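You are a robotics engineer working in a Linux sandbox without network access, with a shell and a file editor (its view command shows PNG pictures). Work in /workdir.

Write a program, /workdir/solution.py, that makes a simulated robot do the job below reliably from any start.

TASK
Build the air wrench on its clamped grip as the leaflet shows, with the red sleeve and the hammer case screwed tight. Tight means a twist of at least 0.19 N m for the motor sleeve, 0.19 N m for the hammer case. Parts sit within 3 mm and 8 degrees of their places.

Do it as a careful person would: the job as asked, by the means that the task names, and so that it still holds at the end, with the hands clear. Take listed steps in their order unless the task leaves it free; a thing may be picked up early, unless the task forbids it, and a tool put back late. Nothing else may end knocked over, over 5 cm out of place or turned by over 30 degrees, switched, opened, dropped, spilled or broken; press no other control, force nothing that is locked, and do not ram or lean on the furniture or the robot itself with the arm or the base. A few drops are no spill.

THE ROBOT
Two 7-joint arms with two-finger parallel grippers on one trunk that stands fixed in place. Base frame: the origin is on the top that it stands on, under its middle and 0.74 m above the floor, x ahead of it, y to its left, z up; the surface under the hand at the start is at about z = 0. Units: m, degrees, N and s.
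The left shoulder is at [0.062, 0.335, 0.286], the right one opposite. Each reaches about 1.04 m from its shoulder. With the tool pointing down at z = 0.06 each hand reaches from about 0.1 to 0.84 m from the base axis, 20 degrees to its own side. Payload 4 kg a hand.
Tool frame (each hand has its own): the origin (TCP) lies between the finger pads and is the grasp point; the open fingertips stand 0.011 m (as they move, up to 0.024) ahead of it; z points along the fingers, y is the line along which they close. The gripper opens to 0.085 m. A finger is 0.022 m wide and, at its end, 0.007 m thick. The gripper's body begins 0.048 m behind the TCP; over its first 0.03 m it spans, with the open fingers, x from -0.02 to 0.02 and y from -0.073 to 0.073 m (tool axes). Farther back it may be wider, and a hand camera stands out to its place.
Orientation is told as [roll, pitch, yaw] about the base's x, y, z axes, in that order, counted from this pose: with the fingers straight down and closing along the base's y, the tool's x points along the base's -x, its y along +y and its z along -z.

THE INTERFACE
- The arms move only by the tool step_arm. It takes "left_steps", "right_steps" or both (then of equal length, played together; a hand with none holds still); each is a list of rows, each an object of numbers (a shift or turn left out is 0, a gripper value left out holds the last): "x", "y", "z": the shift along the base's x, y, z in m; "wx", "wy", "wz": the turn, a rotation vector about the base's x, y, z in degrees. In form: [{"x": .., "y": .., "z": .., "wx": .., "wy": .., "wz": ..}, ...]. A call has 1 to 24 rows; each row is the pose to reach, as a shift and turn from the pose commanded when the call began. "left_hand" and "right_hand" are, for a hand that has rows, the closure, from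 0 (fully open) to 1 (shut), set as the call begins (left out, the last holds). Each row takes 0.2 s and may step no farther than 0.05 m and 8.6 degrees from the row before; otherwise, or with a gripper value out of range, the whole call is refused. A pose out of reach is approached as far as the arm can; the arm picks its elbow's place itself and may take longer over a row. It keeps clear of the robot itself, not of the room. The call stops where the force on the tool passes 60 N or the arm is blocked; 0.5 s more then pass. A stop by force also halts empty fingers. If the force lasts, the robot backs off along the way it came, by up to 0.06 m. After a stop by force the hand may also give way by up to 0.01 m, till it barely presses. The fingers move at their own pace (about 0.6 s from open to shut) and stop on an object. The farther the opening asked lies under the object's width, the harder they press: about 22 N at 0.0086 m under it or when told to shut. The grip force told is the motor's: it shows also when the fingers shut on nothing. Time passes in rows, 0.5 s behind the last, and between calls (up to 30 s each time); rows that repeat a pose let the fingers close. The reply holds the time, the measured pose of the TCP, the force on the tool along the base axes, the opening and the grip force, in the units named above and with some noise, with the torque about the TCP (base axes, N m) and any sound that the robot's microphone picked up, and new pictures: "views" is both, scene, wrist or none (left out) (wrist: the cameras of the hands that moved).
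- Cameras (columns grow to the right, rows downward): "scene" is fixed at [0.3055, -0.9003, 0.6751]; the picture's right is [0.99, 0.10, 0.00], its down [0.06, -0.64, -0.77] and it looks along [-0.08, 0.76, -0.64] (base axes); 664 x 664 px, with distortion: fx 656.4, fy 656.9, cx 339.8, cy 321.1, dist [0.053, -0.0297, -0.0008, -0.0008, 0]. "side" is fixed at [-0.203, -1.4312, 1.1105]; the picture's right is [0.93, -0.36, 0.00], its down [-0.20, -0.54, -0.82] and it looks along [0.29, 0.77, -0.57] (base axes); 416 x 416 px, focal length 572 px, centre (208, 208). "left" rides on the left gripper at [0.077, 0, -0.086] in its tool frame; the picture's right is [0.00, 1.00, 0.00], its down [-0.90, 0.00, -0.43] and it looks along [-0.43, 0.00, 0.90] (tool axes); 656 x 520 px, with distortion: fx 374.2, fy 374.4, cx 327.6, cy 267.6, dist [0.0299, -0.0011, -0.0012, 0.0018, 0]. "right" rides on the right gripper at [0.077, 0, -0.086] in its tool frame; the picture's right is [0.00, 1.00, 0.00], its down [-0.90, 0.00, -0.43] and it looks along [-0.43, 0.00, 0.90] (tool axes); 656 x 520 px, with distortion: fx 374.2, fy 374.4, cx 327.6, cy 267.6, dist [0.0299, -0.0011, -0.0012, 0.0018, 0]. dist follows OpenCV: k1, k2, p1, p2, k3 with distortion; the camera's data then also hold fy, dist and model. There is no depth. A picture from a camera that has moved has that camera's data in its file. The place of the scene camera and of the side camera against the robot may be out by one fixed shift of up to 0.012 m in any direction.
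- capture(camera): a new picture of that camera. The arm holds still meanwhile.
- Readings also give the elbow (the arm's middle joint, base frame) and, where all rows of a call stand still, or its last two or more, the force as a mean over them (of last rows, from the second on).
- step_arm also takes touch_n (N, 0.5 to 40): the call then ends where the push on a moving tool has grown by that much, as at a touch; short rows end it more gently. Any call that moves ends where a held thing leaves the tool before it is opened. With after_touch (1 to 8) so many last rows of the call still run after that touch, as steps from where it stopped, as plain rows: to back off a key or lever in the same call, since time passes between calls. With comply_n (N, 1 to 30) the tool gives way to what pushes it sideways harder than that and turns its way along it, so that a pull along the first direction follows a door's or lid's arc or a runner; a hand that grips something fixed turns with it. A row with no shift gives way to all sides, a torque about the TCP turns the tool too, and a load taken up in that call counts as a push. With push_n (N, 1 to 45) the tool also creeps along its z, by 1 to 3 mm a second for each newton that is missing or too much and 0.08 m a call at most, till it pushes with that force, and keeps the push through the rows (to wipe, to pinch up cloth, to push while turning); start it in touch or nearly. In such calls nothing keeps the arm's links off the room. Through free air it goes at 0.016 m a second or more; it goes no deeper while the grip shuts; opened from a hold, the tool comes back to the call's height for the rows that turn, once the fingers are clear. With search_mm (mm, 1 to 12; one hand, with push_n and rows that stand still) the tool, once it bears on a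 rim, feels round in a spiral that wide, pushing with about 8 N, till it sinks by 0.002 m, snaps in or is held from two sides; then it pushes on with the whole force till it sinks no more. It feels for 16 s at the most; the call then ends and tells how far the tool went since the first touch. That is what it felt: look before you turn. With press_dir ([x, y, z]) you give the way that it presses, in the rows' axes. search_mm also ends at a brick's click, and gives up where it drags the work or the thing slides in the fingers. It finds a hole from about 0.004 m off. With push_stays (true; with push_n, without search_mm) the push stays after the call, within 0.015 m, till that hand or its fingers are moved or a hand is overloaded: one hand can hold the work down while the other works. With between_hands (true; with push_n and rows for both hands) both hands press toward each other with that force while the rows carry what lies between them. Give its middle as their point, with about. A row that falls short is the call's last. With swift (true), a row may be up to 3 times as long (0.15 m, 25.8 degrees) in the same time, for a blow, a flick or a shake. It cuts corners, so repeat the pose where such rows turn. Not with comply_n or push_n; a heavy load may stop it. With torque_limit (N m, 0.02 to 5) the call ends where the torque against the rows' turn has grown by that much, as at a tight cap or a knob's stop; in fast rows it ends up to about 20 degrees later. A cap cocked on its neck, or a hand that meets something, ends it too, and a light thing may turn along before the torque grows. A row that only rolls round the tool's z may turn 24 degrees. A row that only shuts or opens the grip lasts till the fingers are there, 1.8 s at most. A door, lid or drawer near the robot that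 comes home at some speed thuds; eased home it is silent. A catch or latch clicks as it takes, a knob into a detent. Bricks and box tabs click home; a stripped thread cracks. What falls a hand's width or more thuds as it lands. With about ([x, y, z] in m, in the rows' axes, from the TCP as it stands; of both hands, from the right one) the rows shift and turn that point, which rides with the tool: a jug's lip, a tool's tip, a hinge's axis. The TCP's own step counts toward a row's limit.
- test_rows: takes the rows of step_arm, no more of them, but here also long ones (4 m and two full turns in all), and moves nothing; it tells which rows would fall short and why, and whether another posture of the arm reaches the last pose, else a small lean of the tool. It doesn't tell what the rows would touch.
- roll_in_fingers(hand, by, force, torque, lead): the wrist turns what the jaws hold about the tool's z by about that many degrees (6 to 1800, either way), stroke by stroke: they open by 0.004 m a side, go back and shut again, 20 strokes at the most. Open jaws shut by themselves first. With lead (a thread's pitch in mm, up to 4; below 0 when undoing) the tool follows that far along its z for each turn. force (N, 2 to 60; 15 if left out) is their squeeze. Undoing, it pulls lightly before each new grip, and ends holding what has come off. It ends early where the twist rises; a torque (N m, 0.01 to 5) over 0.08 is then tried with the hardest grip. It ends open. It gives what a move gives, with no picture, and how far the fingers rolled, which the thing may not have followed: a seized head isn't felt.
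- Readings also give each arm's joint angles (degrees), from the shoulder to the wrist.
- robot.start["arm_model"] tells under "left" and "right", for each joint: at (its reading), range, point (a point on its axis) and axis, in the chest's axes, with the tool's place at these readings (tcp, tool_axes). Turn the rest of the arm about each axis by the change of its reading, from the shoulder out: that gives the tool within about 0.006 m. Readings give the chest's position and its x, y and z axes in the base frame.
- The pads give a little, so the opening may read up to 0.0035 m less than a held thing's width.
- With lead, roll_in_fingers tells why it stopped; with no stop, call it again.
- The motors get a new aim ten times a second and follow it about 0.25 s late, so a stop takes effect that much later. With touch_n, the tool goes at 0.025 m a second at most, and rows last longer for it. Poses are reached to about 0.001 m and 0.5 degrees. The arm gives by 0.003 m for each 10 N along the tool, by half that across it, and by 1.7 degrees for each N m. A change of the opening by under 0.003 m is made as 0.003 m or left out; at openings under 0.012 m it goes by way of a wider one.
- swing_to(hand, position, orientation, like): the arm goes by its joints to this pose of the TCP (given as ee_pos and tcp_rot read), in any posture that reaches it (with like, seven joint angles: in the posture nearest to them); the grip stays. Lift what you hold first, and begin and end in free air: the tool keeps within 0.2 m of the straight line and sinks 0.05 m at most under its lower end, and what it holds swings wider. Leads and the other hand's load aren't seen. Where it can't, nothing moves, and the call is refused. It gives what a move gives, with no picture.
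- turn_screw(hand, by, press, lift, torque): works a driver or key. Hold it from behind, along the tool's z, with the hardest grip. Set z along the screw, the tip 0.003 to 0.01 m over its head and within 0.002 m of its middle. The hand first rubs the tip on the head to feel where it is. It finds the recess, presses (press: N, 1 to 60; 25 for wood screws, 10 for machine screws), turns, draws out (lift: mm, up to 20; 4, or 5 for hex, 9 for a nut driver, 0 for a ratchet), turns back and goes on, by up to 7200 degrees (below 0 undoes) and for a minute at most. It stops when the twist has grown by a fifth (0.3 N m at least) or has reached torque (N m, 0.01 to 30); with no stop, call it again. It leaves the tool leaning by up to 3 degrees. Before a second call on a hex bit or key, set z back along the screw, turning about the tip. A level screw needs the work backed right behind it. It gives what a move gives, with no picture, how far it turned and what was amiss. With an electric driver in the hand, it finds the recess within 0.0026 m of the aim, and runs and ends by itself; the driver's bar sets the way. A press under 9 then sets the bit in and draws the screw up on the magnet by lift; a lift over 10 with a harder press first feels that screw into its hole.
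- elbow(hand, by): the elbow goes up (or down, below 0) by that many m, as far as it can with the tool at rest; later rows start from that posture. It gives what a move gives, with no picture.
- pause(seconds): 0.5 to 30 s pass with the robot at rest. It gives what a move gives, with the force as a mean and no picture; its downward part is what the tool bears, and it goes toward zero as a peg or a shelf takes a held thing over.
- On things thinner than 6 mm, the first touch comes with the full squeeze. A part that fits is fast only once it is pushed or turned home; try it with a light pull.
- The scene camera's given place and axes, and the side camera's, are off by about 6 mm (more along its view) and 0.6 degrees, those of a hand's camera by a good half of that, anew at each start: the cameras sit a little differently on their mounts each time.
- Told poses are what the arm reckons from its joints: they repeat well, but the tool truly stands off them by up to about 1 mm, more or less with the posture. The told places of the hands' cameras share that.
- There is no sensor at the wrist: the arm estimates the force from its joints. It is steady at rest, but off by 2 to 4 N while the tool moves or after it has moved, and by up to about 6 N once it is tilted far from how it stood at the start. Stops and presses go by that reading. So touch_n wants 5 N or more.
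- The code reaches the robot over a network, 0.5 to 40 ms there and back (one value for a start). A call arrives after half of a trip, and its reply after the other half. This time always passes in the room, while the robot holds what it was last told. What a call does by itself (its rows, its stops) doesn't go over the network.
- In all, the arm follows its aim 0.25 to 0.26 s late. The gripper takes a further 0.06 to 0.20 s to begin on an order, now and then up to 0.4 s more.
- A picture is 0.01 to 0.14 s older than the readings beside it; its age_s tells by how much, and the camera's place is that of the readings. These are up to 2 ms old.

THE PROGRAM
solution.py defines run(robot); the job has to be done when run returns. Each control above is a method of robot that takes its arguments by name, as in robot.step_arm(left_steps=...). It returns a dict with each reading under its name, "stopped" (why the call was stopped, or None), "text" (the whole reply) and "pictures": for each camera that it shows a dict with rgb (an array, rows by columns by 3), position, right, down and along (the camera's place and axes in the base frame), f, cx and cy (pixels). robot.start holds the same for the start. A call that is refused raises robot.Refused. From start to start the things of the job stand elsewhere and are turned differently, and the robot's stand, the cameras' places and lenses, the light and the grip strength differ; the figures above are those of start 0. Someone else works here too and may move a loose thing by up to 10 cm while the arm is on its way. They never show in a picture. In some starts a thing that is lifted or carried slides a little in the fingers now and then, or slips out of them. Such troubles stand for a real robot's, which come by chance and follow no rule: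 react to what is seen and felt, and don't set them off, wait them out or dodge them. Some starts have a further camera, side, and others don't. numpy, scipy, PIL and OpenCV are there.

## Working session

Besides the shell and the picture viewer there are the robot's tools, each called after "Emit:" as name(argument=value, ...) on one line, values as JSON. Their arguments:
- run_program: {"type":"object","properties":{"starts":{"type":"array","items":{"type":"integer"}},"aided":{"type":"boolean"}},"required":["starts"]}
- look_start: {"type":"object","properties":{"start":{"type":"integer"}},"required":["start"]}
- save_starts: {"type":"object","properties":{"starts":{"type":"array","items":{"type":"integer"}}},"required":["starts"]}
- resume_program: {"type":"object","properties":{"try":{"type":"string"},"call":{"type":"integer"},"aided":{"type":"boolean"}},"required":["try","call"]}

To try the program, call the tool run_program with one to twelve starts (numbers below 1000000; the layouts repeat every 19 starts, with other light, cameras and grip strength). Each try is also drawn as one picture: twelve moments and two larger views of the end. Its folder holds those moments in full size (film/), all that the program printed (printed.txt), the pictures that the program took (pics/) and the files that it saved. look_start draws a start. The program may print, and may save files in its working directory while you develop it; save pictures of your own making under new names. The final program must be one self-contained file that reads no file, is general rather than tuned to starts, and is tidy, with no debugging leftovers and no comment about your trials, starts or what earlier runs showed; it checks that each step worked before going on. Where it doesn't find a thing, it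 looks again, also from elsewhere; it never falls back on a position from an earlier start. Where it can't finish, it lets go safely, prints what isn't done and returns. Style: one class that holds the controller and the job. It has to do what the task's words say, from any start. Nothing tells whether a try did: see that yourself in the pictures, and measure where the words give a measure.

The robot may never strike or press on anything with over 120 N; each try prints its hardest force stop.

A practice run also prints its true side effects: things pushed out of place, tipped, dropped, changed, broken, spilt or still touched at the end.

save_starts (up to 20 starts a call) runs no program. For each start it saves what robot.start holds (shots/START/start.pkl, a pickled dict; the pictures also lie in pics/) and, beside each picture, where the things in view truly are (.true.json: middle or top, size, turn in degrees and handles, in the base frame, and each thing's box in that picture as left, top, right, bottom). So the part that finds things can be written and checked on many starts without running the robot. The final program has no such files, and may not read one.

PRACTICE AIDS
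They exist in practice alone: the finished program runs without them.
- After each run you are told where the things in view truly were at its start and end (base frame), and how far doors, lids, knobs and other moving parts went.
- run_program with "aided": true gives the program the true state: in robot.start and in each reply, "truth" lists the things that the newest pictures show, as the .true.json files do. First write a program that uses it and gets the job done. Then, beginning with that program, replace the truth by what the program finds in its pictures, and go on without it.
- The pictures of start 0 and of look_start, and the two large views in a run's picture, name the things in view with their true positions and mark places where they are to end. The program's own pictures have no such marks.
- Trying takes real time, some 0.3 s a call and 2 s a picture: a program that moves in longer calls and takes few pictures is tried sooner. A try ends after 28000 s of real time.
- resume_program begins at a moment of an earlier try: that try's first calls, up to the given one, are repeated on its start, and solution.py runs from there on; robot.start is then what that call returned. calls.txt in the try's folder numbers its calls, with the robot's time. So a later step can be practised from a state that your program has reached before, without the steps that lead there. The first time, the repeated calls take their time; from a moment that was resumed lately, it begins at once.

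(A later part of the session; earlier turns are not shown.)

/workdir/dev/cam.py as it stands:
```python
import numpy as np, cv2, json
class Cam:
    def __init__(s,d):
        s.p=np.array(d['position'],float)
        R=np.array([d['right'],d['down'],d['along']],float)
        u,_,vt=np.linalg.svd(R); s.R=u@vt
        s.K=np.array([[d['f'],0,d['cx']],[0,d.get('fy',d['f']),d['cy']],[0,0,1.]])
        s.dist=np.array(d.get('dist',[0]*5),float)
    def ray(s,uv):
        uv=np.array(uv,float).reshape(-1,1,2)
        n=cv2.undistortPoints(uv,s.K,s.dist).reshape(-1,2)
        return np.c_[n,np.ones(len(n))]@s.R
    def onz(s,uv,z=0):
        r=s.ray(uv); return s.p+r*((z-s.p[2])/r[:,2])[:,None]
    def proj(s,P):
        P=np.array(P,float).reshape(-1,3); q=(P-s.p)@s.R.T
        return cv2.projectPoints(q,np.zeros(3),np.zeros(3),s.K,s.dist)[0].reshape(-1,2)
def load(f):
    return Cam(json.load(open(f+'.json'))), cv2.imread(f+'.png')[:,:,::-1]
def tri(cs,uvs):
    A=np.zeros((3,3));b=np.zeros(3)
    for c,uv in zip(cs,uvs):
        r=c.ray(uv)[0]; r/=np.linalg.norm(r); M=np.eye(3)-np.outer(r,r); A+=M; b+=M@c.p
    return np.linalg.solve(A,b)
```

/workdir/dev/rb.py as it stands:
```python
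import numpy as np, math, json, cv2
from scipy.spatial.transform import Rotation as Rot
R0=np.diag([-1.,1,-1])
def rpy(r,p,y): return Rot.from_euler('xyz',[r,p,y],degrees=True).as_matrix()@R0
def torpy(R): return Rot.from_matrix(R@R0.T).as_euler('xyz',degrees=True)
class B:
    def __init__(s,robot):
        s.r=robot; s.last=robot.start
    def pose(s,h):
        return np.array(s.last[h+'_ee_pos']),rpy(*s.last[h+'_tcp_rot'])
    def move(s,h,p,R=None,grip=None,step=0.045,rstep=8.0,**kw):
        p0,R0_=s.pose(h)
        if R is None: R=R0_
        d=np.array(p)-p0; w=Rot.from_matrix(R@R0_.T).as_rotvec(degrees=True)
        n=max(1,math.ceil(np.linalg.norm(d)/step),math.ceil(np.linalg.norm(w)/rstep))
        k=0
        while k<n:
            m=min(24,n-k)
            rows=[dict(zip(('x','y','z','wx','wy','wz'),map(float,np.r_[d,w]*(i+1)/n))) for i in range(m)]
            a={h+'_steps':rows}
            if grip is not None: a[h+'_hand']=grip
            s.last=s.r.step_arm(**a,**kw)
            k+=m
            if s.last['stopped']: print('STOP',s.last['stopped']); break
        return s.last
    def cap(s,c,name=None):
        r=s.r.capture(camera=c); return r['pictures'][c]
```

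View /workdir/my/leaf.png

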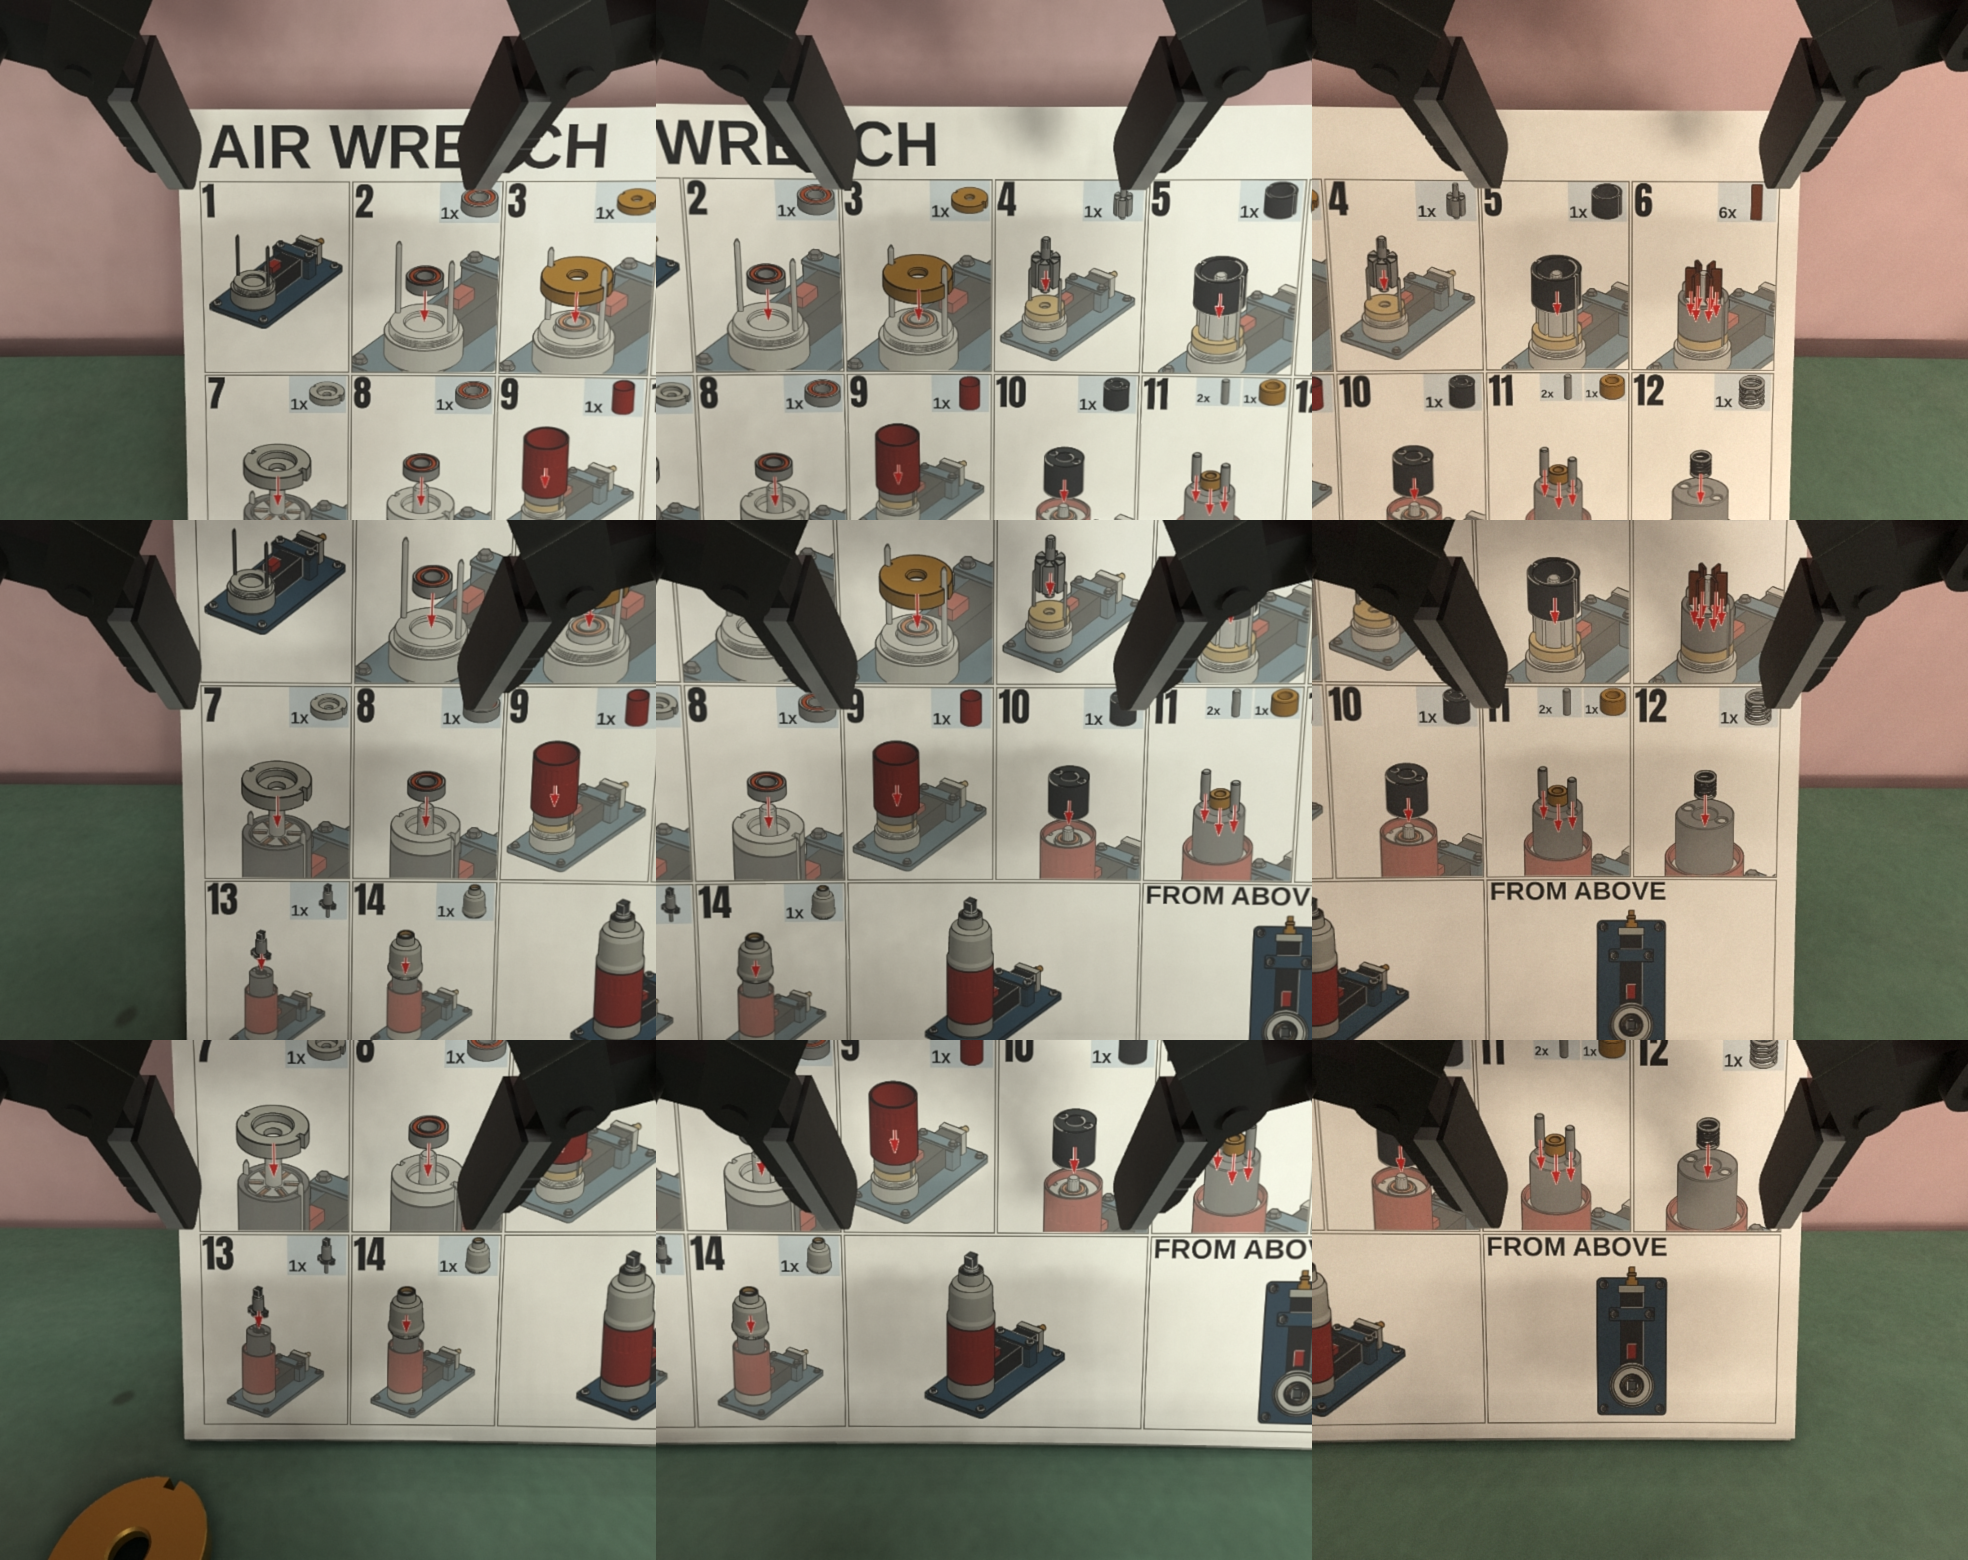

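```bash
cd /workdir; cat runs/002_start0/.link 2>/dev/null | head -c 300; cd dev; python3 -c "
from cam import *
R,_=load('../start0/pics/000_right');S,_=load('../start0/pics/000_scene')
print('sleeve',S.onz([(381,378)],0.08),S.onz([(381,420)],0.0))
print('case',R.onz([(203,30),(252,115)],0.03))
print('anvil',R.onz([(342,53),(422,85)],0.012))
print('spring',R.onz([(592,139)],0.009))
print('block',R.onz([(324,165),(362,159),(418,150),(481,140)],0.02))
"
cat > ../solution.py <<'E'
import sys, os
sys.path.insert(0,'/workdir/dev')
from rb import *
def look(b,h,c,dist,yaw,tilt):
    # tilt: angle of the optical axis from straight down
    R=rpy(0,25.5-tilt,yaw)
    al=R@np.array([-0.4305,0,0.9026]); dn=R@np.array([-0.9026,0,-0.4305])
    cam=np.array(c)-dist*al
    p=cam-R@np.array([0.077,0,-0.086])
    b.move(h,p,R); b.move(h,p,R)
    b.cap(h); print(h,c,dist,yaw,tilt,p.round(3),b.last[h+'_ee_pos'])
def up(b,h):
    p,R=b.pose(h); b.move(h,[p[0],p[1],0.22],R)
def run(robot):
    b=B(robot)
    b.move('right',[0.35,-0.45,0.3])
    h='left'
    for c,d,views in [([0.285,0.262,0.012],0.14,[(0,0),(0,35)]),([0.24,0.125,0.04],0.14,[(0,0),(0,35)]),([0.497,0.121,0.012],0.15,[(0,5),(60,35)]),([0.401,0.147,0.043],0.14,[(0,0),(60,35)]),([0.408,-0.006,0.05],0.165,[(0,0),(-30,40),(-40,65)])]:
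        for y,t in views: look(b,h,c,d,y,t)
        up(b,h)
    b.move(h,[0.3,0.3,0.3],rpy(0,0,0))
    h='right'
    for c,d,views in [([0.30,-0.12,0.06],0.18,[(0,0),(0,35),(60,40),(0,70)]),([0.342,-0.23,0.012],0.2,[(0,0)]),([0.188,-0.281,0.044],0.14,[(0,0),(40,30)]),([0.30,-0.30,0.08],0.14,[(0,0),(40,30)]),([0.415,-0.39,0.012],0.14,[(0,0),(70,30)]),([0.41,-0.52,0.03],0.17,[(0,0),(30,50)]),([0.474,-0.142,0.018],0.18,[(0,10),(40,30)]),([0.49,-0.33,0.02],0.17,[(0,10)])]:
        for y,t in views: look(b,h,c,d,y,t)
        up(b,h)
E
```

```text
sleeve [[ 0.29798532 -0.29675384  0.08      ]] [[ 0.30114913 -0.29641453  0.        ]]
case [[ 0.38806579 -0.49633327  0.03      ]
 [ 0.45156294 -0.46204592  0.03      ]]
anvil [[ 0.40252001 -0.38151139  0.012     ]
 [ 0.4278202  -0.30821748  0.012     ]]
spring [[ 0.47619482 -0.13958422  0.009     ]]
block [[ 0.49701008 -0.39751744  0.02      ]
 [ 0.49136948 -0.36061351  0.02      ]
 [ 0.4832011  -0.30735555  0.02      ]
 [ 0.47455076 -0.24915806  0.02      ]]
```

```bash
cd /workdir; python3 -c "
from PIL import Image
W=Image.open('my/leaf.png')
cs=[(350,180,660,375),(990,180,1320,375),(1630,180,1790,375),(200,720,510,880),(990,720,1320,880),(200,1230,510,1425)]
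O=Image.new('RGB',(1900,1150),'white')
pos=[(0,0),(930,0),None,(0,600),(930,600),None]
for c,p in zip(cs,pos):
    if p:
        im=W.crop(c); O.paste(im.resize((im.width*3,im.height*3),Image.LANCZOS),p)
O.resize((1425,862),Image.LANCZOS).save('my/leafz.png')
"
```

```text
(no output)
```

View /workdir/my/leafz.png

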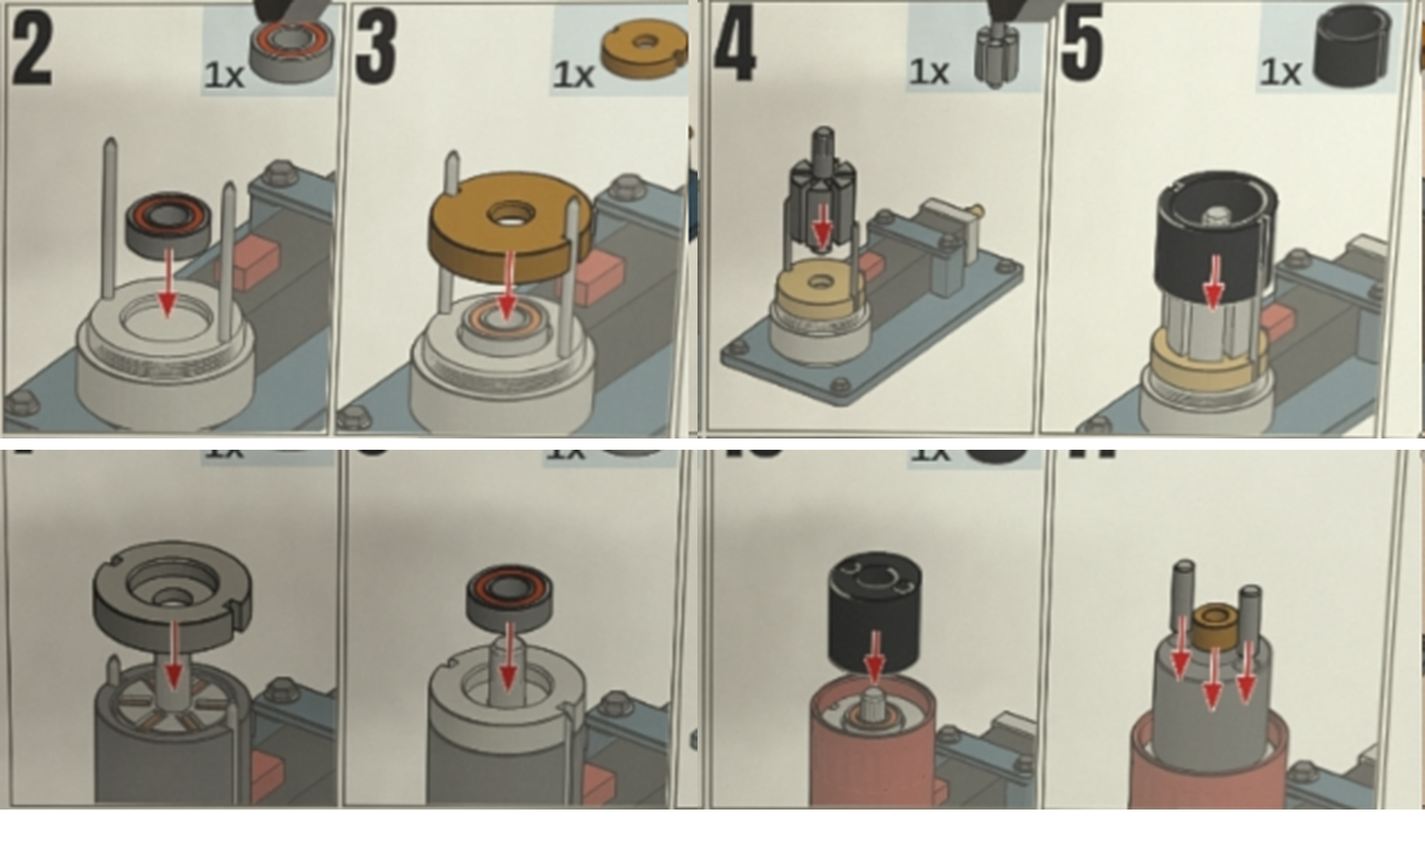

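```bash
cd /workdir; python3 - <<'E'
s=open('solution.py').read()
s=s.replace("([0.497,0.121,0.012],0.15,[(0,5),(60,35)])","([0.497,0.121,0.012],0.16,[(0,35)])")
s=s.replace("([0.415,-0.39,0.012],0.14,[(0,0),(70,30)]),([0.41,-0.52,0.03],0.17,[(0,0),(30,50)]),([0.474,-0.142,0.018],0.18,[(0,10),(40,30)]),([0.49,-0.33,0.02],0.17,[(0,10)])","([0.415,-0.345,0.012],0.15,[(0,0),(70,30)]),([0.42,-0.48,0.03],0.18,[(0,0),(30,60)]),([0.474,-0.142,0.018],0.18,[(0,30)]),([0.49,-0.33,0.02],0.17,[(0,25)])")
s=s.replace("0.18,[(0,0),(0,35),(60,40),(0,70)]","0.19,[(0,0),(0,35),(60,40),(0,65)]")
open('solution.py','w').write(s)
E
```

```text
(no output)
```

Emit:
run_program(starts=[0])

```text
start 0: the program ran to its end; ended at 96 s after 90 calls; force stops 0; side effects: none; picture: runs/003_start0/film.png
truly, at the start (base frame, m): sealed bearing middle [0.203, -0.114, 0.005], turned 110.0 degrees; sealed bearing middle [0.382, -0.182, 0.005], turned -67.0 degrees; bronze end plate middle [0.497, 0.121, 0.006], turned -7.0 degrees; vane rotor middle [0.408, -0.006, 0.041], turned -143.0 degrees; motor cylinder middle [0.24, 0.125, 0.02], turned 80.0 degrees; vane middle [0.39, 0.216, 0.023], turned 9.0 degrees; vane middle [0.396, 0.181, 0.023], turned 9.0 degrees; vane middle [0.401, 0.147, 0.023], turned 9.0 degrees; vane middle [0.407, 0.112, 0.023], turned 9.0 degrees; vane middle [0.412, 0.077, 0.023], turned 9.0 degrees; vane middle [0.418, 0.043, 0.023], turned 9.0 degrees; alloy end plate middle [0.285, 0.262, 0.006], turned -58.0 degrees; hammer cage middle [0.188, -0.281, 0.022], turned 112.0 degrees; cam bush middle [0.342, -0.23, 0.006], turned -24.0 degrees; hammer pin middle [0.422, -0.166, 0.015], turned -155.0 degrees; hammer pin middle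 [0.218, -0.381, 0.015], turned 102.0 degrees
truly, at the end (base frame, m): sealed bearing middle [0.203, -0.114, 0.005], turned 110.0 degrees; sealed bearing middle [0.382, -0.182, 0.005], turned -67.0 degrees; bronze end plate middle [0.497, 0.121, 0.006], turned -7.0 degrees; vane rotor middle [0.408, -0.006, 0.041], turned -143.0 degrees; motor cylinder middle [0.24, 0.125, 0.02], turned 80.0 degrees; vane middle [0.39, 0.216, 0.023], turned 9.0 degrees; vane middle [0.396, 0.181, 0.023], turned 9.0 degrees; vane middle [0.401, 0.147, 0.023], turned 9.0 degrees; vane middle [0.407, 0.112, 0.023], turned 9.0 degrees; vane middle [0.412, 0.077, 0.023], turned 9.0 degrees; vane middle [0.418, 0.043, 0.023], turned 9.0 degrees; alloy end plate middle [0.303, 0.207, 0.006], turned -62.0 degrees; hammer cage middle [0.188, -0.281, 0.022], turned 112.0 degrees; cam bush middle [0.342, -0.23, 0.006], turned -24.0 degrees; hammer pin middle [0.422, -0.166, 0.015], turned -155.0 degrees; hammer pin middle [0.218, -0.381, 0.015], turned 102.0 degrees
left [0.285, 0.262, 0.012] 0.14 0 0 [0.317 0.262 0.041] [0.3172, 0.2623, 0.0415]
left [0.285, 0.262, 0.012] 0.14 0 35 [0.295 0.262 0.055] [0.2997, 0.2619, 0.053]
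left [0.24, 0.125, 0.04] 0.14 0 0 [0.272 0.125 0.069] [0.2729, 0.1248, 0.0691]
left [0.24, 0.125, 0.04] 0.14 0 35 [0.25  0.125 0.083] [0.2497, 0.1255, 0.0818]
left [0.497, 0.121, 0.012] 0.16 0 35 [0.495 0.121 0.071] [0.4956, 0.121, 0.0712]
left [0.401, 0.147, 0.043] 0.14 0 0 [0.433 0.147 0.072] [0.4339, 0.147, 0.0717]
left [0.401, 0.147, 0.043] 0.14 60 35 [0.406 0.156 0.086] [0.4059, 0.1545, 0.0845]
left [0.408, -0.006, 0.05] 0.165 0 0 [ 0.44  -0.006  0.104] [0.4413, -0.0057, 0.1046]
left [0.408, -0.006, 0.05] 0.165 -30 40 [ 0.399 -0.001  0.112] [0.3994, -0.0011, 0.1119]
left [0.408, -0.006, 0.05] 0.165 -40 65 [0.381 0.017 0.102] [0.3814, 0.0164, 0.1025]
right [0.3, -0.12, 0.06] 0.19 0 0 [ 0.332 -0.12   0.139] [0.3334, -0.1212, 0.1392]
right [0.3, -0.12, 0.06] 0.19 0 35 [ 0.281 -0.12   0.144] [0.2809, -0.1193, 0.1428]
right [0.3, -0.12, 0.06] 0.19 60 40 [ 0.287 -0.143  0.142] [0.2865, -0.1425, 0.1414]
right [0.3, -0.12, 0.06] 0.19 0 65 [ 0.242 -0.12   0.123] [0.2818, -0.1386, 0.1398]
right [0.342, -0.23, 0.012] 0.2 0 0 [ 0.374 -0.23   0.101] [0.3747, -0.2299, 0.1009]
right [0.188, -0.281, 0.044] 0.14 0 0 [ 0.22  -0.281  0.073] [0.22, -0.282, 0.0725]
right [0.188, -0.281, 0.044] 0.14 40 30 [ 0.198 -0.272  0.086] [0.2118, -0.2777, 0.0785]
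right [0.3, -0.3, 0.08] 0.14 0 0 [ 0.332 -0.3    0.109] [0.3326, -0.3001, 0.1097]
right [0.3, -0.3, 0.08] 0.14 40 30 [ 0.31  -0.291  0.122] [0.3099, -0.2908, 0.1211]
right [0.415, -0.345, 0.012] 0.15 0 0 [ 0.447 -0.345  0.051] [0.4474, -0.3445, 0.0502]
right [0.415, -0.345, 0.012] 0.15 70 30 [ 0.418 -0.337  0.062] [0.4181, -0.3374, 0.0627]
right [0.42, -0.48, 0.03] 0.18 0 0 [ 0.452 -0.48   0.099] [0.4533, -0.479, 0.0998]
right [0.42, -0.48, 0.03] 0.18 30 60 [ 0.382 -0.502  0.093] [0.382, -0.5017, 0.0925]
right [0.474, -0.142, 0.018] 0.18 0 30 [ 0.468 -0.142  0.094] [0.4674, -0.1418, 0.0943]
right [0.49, -0.33, 0.02] 0.17 0 25 [ 0.494 -0.33   0.087] [0.4938, -0.331, 0.0869]
```

```bash
cd /workdir; cat > dev/mont.py <<'E'
import sys,glob
from PIL import Image, ImageDraw
def mont(fs,out,crop=None,scale=1,n=4,lab=True):
    ims=[]
    for f in fs:
        im=Image.open(f).convert('RGB')
        if crop: im=im.crop(crop)
        if scale!=1: im=im.resize((int(im.width*scale),int(im.height*scale)),Image.LANCZOS)
        if lab: ImageDraw.Draw(im).text((3,3),f.split('/')[-1][:-4],fill=(255,255,0))
        ims.append(im)
    w=max(i.width for i in ims);h=max(i.height for i in ims); n=min(n,len(ims))
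    W=Image.new('RGB',(w*n,h*((len(ims)+n-1)//n)))
    for k,im in enumerate(ims): W.paste(im,((k%n)*w,(k//n)*h))
    W.save(out)
def pics(run): return sorted(f for f in glob.glob(f'/workdir/runs/{run}*/pics/*.png') if '/000_' not in f)
E
cd dev; python3 -c "
from mont import *
f=pics('003')
mont(f[2:14],'../my/a.png',(198,130,458,390),1.7,4)
mont(f[14:],'../my/b.png',(178,117,478,417),1.5,4)
"
```

```text
(no output)
```

View /workdir/my/a.png

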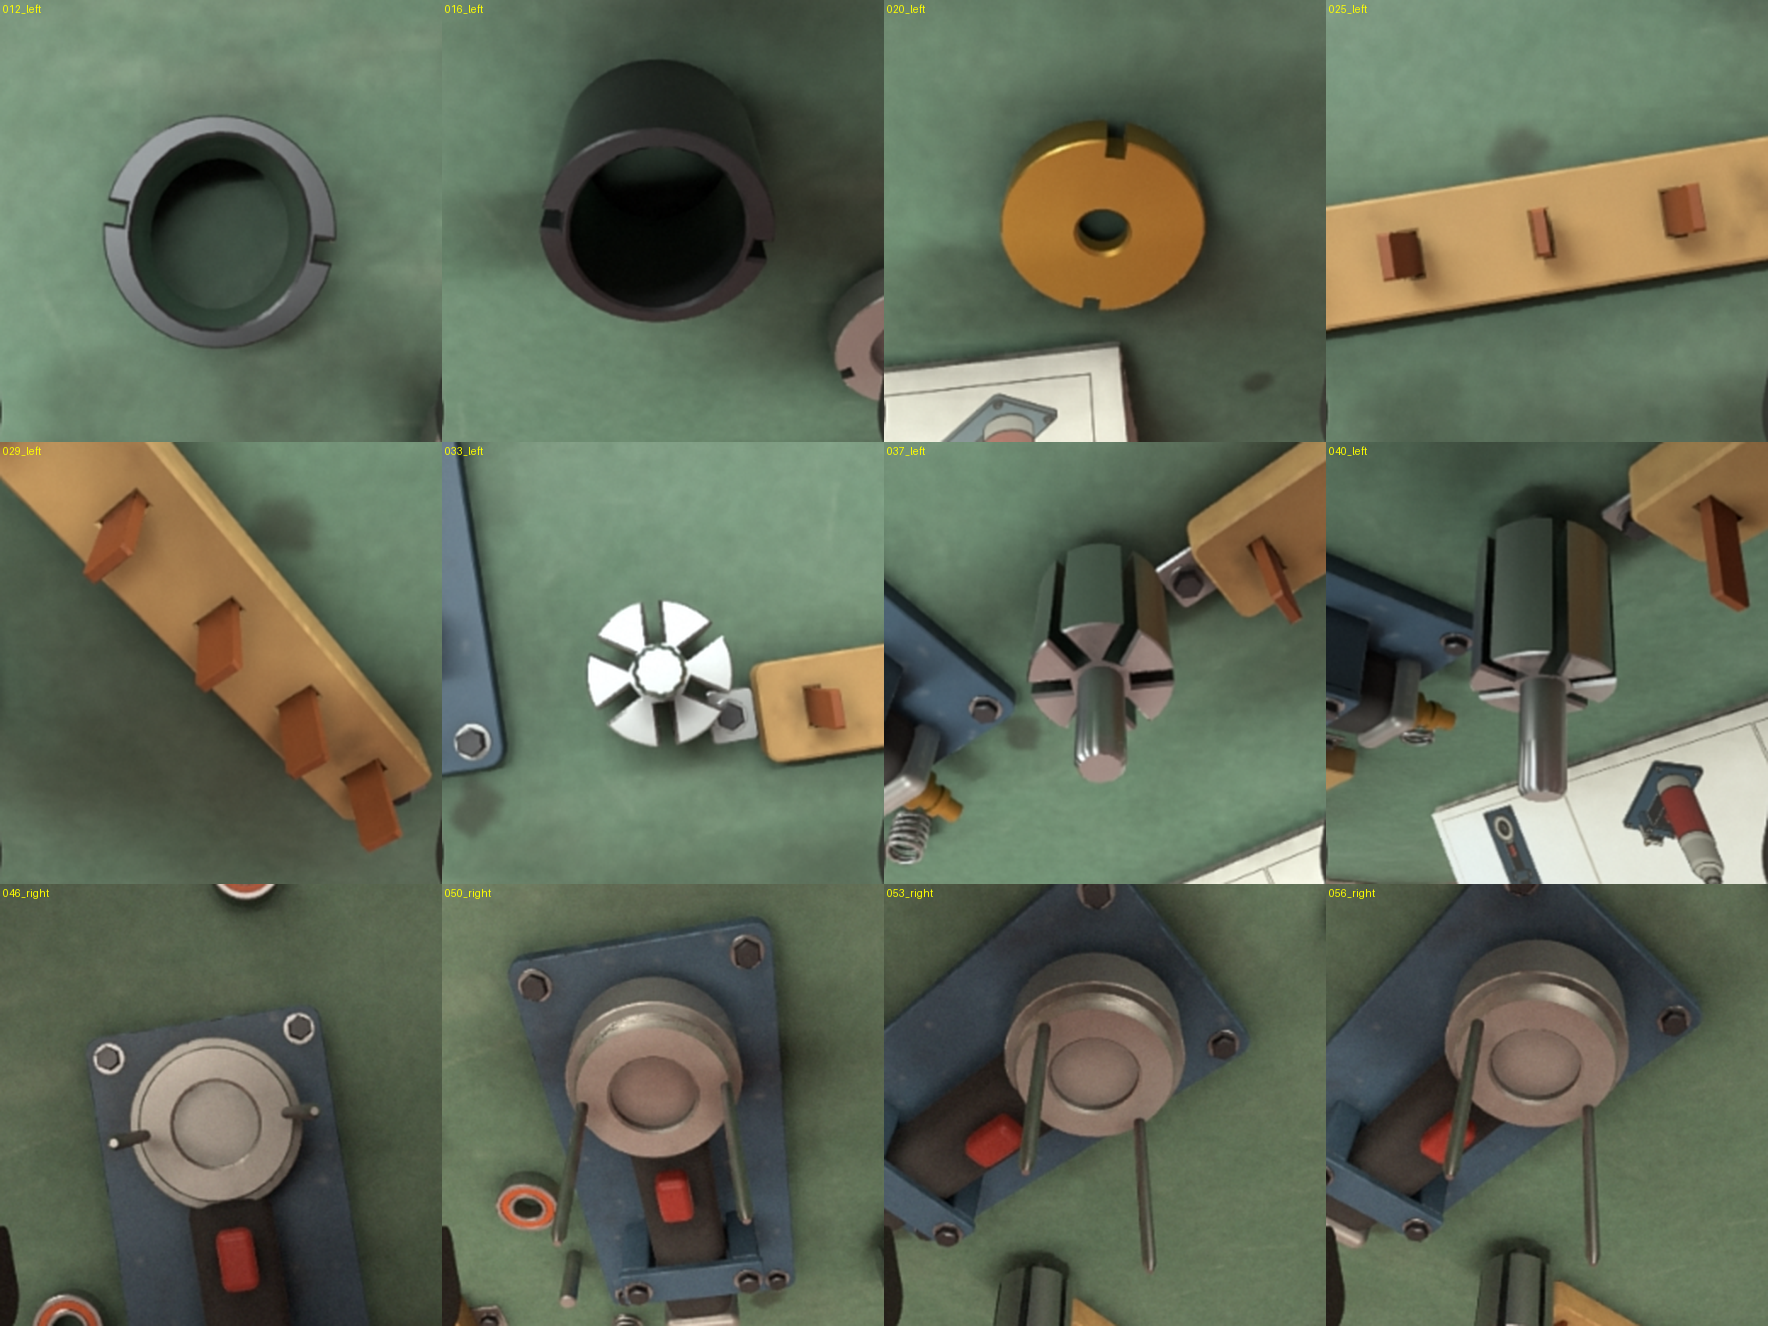

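View /workdir/my/b.png

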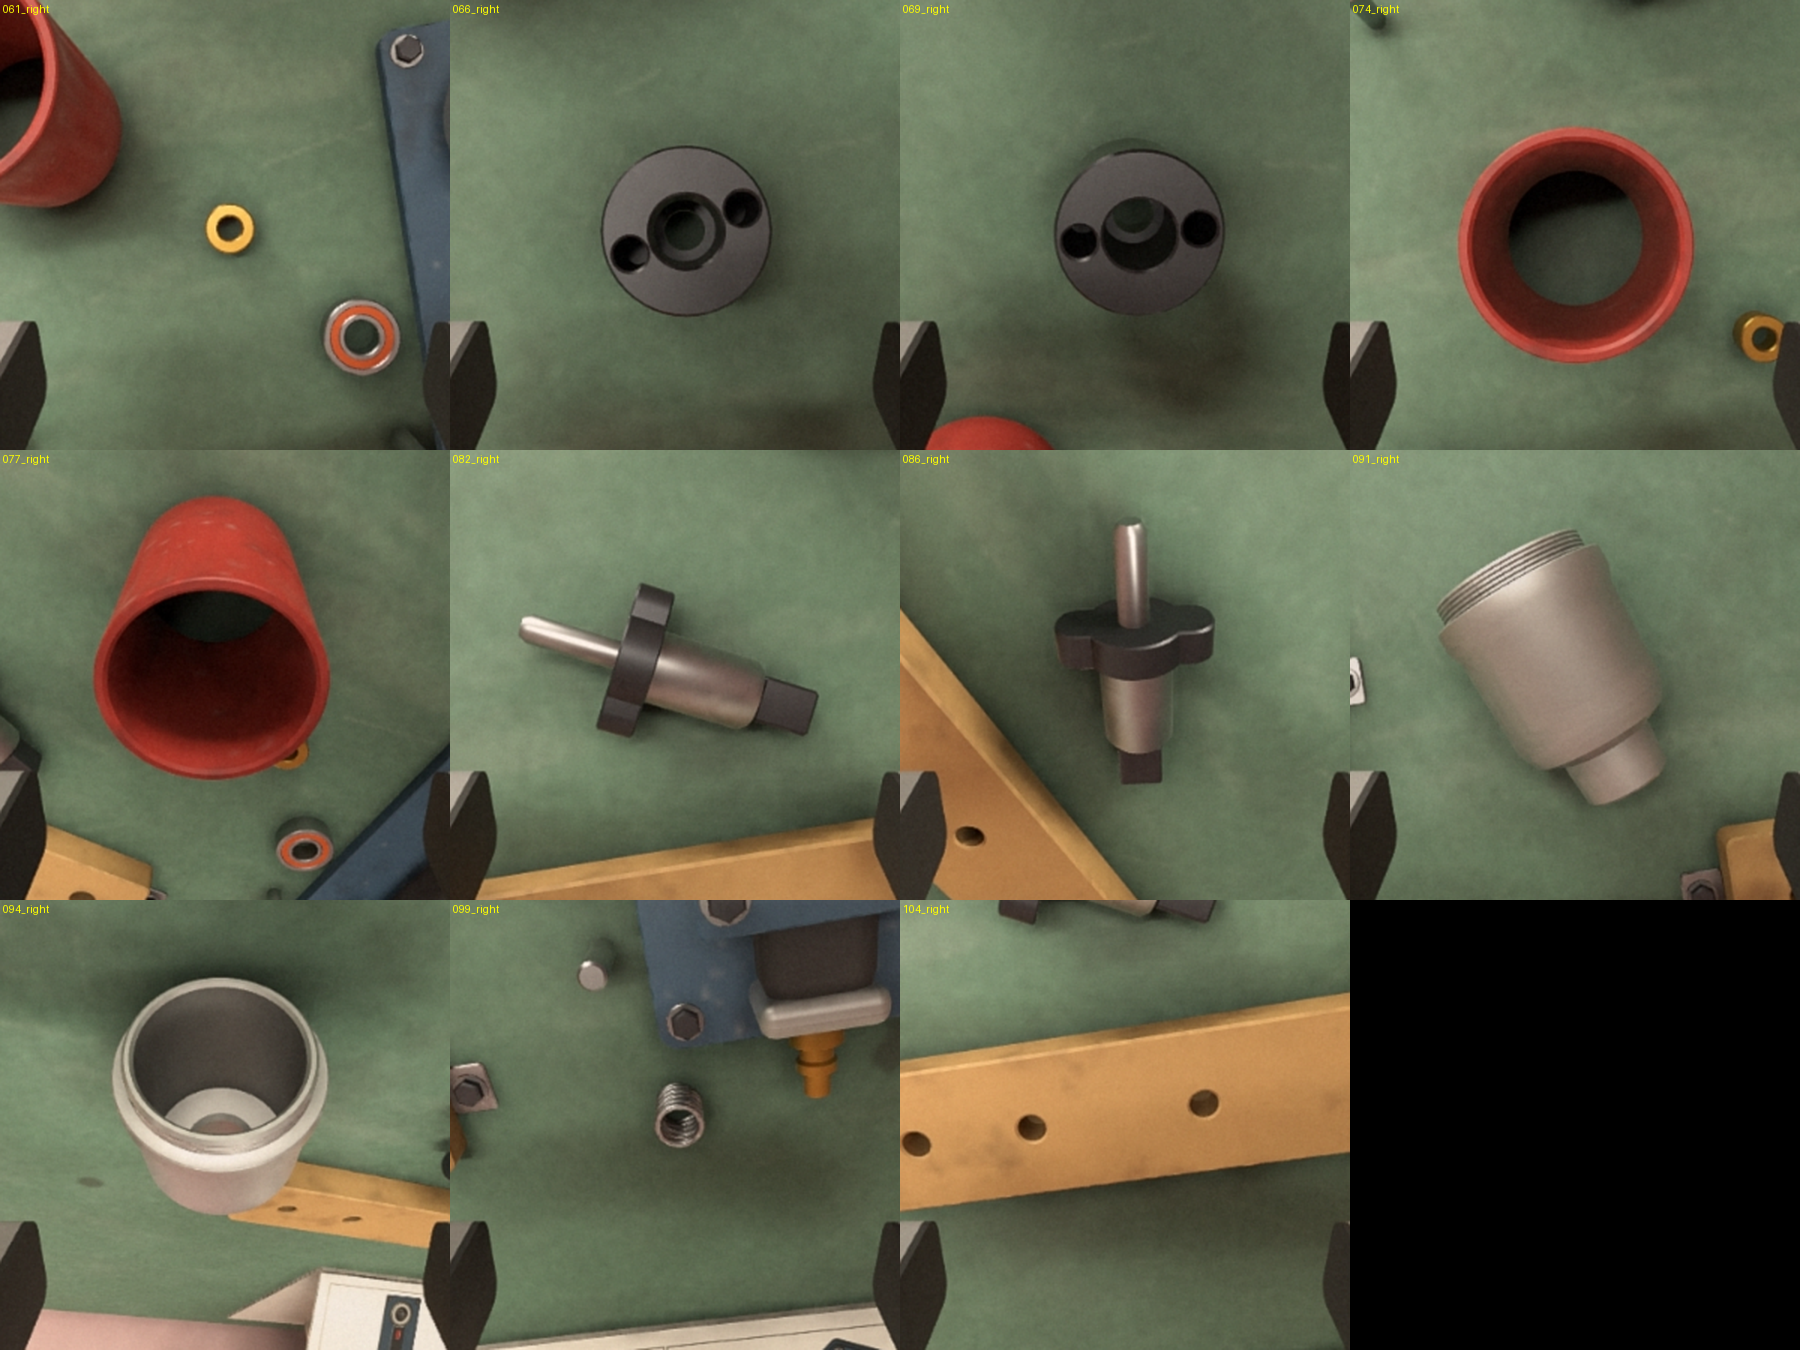

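```bash
cd /workdir
cat > solution.py <<'E'
import sys, os, time
sys.path.insert(0,'/workdir/dev')
from rb import *
def run(robot):
    b=B(robot); h='right'
    t0=time.time()
    pc,Rc=b.pose(h)
    def go(p,R,hold=0,tag='',**kw):
        nonlocal pc,Rc
        d=np.array(p)-pc; w=Rot.from_matrix(R@Rc.T).as_rotvec(degrees=True)
        n=max(1,math.ceil(np.linalg.norm(d)/0.04),math.ceil(np.linalg.norm(w)/8))
        rows=[dict(zip(('x','y','z','wx','wy','wz'),map(float,np.r_[d,w]*min(1,(i+1)/n)))) for i in range(n+hold)]
        b.last=robot.step_arm(right_steps=rows,**kw); pc=np.array(p,float); Rc=R
        q,Q=b.pose(h)
        print(tag,'t',b.last['time'],'err',((q-pc)*1000).round(1),Rot.from_matrix(Q@Rc.T).as_rotvec(degrees=True).round(2),b.last['right_ft_force'],b.last['right_gripper_width'],b.last['right_finger_force'],b.last['stopped'],round(time.time()-t0,1))
    R=rpy(0,0,0); P=np.array([0.3,-0.42,0.15])
    go(P,R,0,'big')
    go(P,R,0,'same'); go(P,R,3,'same')
    for k in range(3): P=P+[0.0003,0,0]; go(P,R,0,'+.3x')
    for k in range(3): P=P+[-0.0003,0.0003,0]; go(P,R,0,'-.3x+.3y')
    P=P+[0,0,-0.03]; go(P,R,0,'down30'); go(P,R,0,'same')
    P=P+[0,0,-0.03]; go(P,R,2,'down30 hold'); go(P,R,0,'same')
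    R=rpy(0,0,-90); go(P,R,0,'yaw'); print(b.last['right_joint angles']); go(P,R,0,'same')
    R=rpy(0,0,0); go(P,R,2,'yaw'); print(b.last['right_joint angles'])
    for g in (0.0,0.2,0.4,0.6,0.8,0.9,0.95,1.0):
        go(P,R,0,'grip %.2f'%g,right_hand=g,views='wrist')
    for g in (1.0,0.8,0.6,0.4,0.2,0.0):
        P=np.array([0.3,-0.42,0.035]); go(P,R,0,'grip %.2f'%g,right_hand=g)
        go(P-[0,0,0.035],R,0,'touch',touch_n=5)
        print(b.last['right_ee_pos'])
        pc=np.array(b.last['right_ee_pos'])
        go(pc+[0,0,0.01],R,0,'up10')
    print(b.last['text'])
    print(robot.test_rows(right_steps=[{'x':-0.3,'y':0.6,'z':0.05}]))
    print(robot.test_rows(right_steps=[{'wz':170}]))
    print(time.time()-t0)
E
```

```text
(no output)
```

Emit:
run_program(starts=[0])

```text
start 0: the program ran to its end; ended at 47 s after 44 calls; force stops 0; side effects: none; picture: runs/004_start0/film.png
truly, at the start (base frame, m): sealed bearing middle [0.203, -0.114, 0.005], turned 110.0 degrees; sealed bearing middle [0.382, -0.182, 0.005], turned -67.0 degrees; bronze end plate middle [0.497, 0.121, 0.006], turned -7.0 degrees; vane rotor middle [0.408, -0.006, 0.041], turned -143.0 degrees; motor cylinder middle [0.24, 0.125, 0.02], turned 80.0 degrees; vane middle [0.39, 0.216, 0.023], turned 9.0 degrees; vane middle [0.396, 0.181, 0.023], turned 9.0 degrees; vane middle [0.401, 0.147, 0.023], turned 9.0 degrees; vane middle [0.407, 0.112, 0.023], turned 9.0 degrees; vane middle [0.412, 0.077, 0.023], turned 9.0 degrees; vane middle [0.418, 0.043, 0.023], turned 9.0 degrees; alloy end plate middle [0.285, 0.262, 0.006], turned -58.0 degrees; hammer cage middle [0.188, -0.281, 0.022], turned 112.0 degrees; cam bush middle [0.342, -0.23, 0.006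], turned -24.0 degrees; hammer pin middle [0.422, -0.166, 0.015], turned -155.0 degrees; hammer pin middle [0.218, -0.381, 0.015], turned 102.0 degrees
truly, at the end (base frame, m): sealed bearing middle [0.203, -0.114, 0.005], turned 110.0 degrees; sealed bearing middle [0.382, -0.182, 0.005], turned -67.0 degrees; bronze end plate middle [0.497, 0.121, 0.006], turned -7.0 degrees; vane rotor middle [0.408, -0.006, 0.041], turned -143.0 degrees; motor cylinder middle [0.24, 0.125, 0.02], turned 80.0 degrees; vane middle [0.39, 0.216, 0.023], turned 9.0 degrees; vane middle [0.396, 0.181, 0.023], turned 9.0 degrees; vane middle [0.401, 0.147, 0.023], turned 9.0 degrees; vane middle [0.407, 0.112, 0.023], turned 9.0 degrees; vane middle [0.412, 0.077, 0.023], turned 9.0 degrees; vane middle [0.418, 0.043, 0.023], turned 9.0 degrees; alloy end plate middle [0.285, 0.262, 0.006], turned -58.0 degrees; hammer cage middle [0.188, -0.281, 0.022], turned 112.0 degrees; cam bush middle [0.342, -0.23, 0.006], turned -24.0 degrees; hammer pin middle [0.422, -0.166, 0.015], turned -155.0 degrees; hammer pin middle [0.218, -0.381, 0.015], turned 102.0 degrees
1  0.1  0.1] [-1.1, -0.1, 3.7] 0.0513 0.4 stopped in row 1 (right hand): the force on the tool changed by as much as was asked; the commanded pose now lies on the row's line, as far along as the tool got 45.0
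[0.2994, -0.4194, 0.0206]
up10 t 39.9 err [-0.2  0.   0.2] [-0.3 -0.   0.1] [0.9, 0.4, -0.3] 0.0508 0.1 None 45.6
grip 0.20 t 41.1 err [-0.2 -0.1  0.1] [-0.2 -0.   0.1] [2.6, 0.3, -1.3] 0.0679 0.0 None 46.5
touch t 42.3 err [ 0.  -0.2 27. ] [-0.2 -0.   0.1] [0.4, 1.5, -1.0] 0.0679 0.0 stopped in row 1 (right hand): the force on the tool changed by as much as was asked; the commanded pose now lies on the row's line, as far along as the tool got 48.3
[0.3, -0.4202, 0.027]
up10 t 43.1 err [ 0.  -0.1 -0.4] [-0.2 -0.   0.1] [2.3, 0.0, -1.4] 0.0679 0.2 None 48.8
grip 0.00 t 44.3 err [-0.3  0.   0.1] [-0.2 -0.   0.1] [0.9, -0.3, 0.8] 0.0847 0.0 None 49.8
touch t 46.1 err [-0.2  0.4 10.9] [-0.1 -0.   0.1] [1.3, -0.5, 0.8] 0.0853 0.5 stopped in row 1 (right hand): the force on the tool changed by as much as was asked; the commanded pose now lies on the row's line, as far along as the tool got 51.3
[0.2998, -0.4196, 0.0109]
up10 t 46.9 err [ 0.7  0.  -0.1] [-0.2 -0.1  0.1] [1.2, -0.4, -0.1] 0.0847 0.0 None 53.0
time: 46.9
left_ee_pos: [0.3664, 0.0832, 0.363]
left_tcp_rot: [0.0, 0.0, -0.1]
left_ft_force: [0.0, -0.1, 0.0]
left_wrist_torque: [0.01, 0.0, 0.05]
left_gripper_width: 0.0853
left_finger_force: 0.2
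left_joint angles: [23.6, 12.1, -19.3, 83.3, 4.0, 85.3, 137.3]
left_elbow: [0.1412, 0.3009, 0.698]
right_ee_pos: [0.3005, -0.4196, 0.0208]
right_tcp_rot: [-0.2, -0.1, 0.1]
right_ft_force: [1.2, -0.4, -0.1]
right_wrist_torque: [0.32, 0.19, -0.04]
right_gripper_width: 0.0847
right_finger_force: 0.0
right_joint angles: [8.6, 36.7, 40.1, 143.1, -73.6, 23.6, -82.4]
right_elbow: [0.3129, -0.2979, 0.6208]
right joints allow a turn about the tool's z of: [100.0, -360.0]
chest position: [0.0001, 0.0001, 0.2855]
chest axes: [[1.0, 0.0, 0.0], [0.0, 1.0, 0.0], [0.0, 0.0, 1.0]]
{'stopped': None, 'text': 'right hand would fall short: row 1 (row 1: joint 4 at its end (1 is at the shoulder); short by 0.655 m and 0.0 degrees; another posture of the arm reaches the last pose)', 'right hand would fall short': 'row 1 (row 1: joint 4 at its end (1 is at the shoulder); short by 0.655 m and 0.0 degrees; another posture of the arm reaches the last pose)', 'pictures': {}}
{'stopped': None, 'text': 'every row is in reach', 'every row is in reach': '', 'pictures': {}}
53.63386845588684
```

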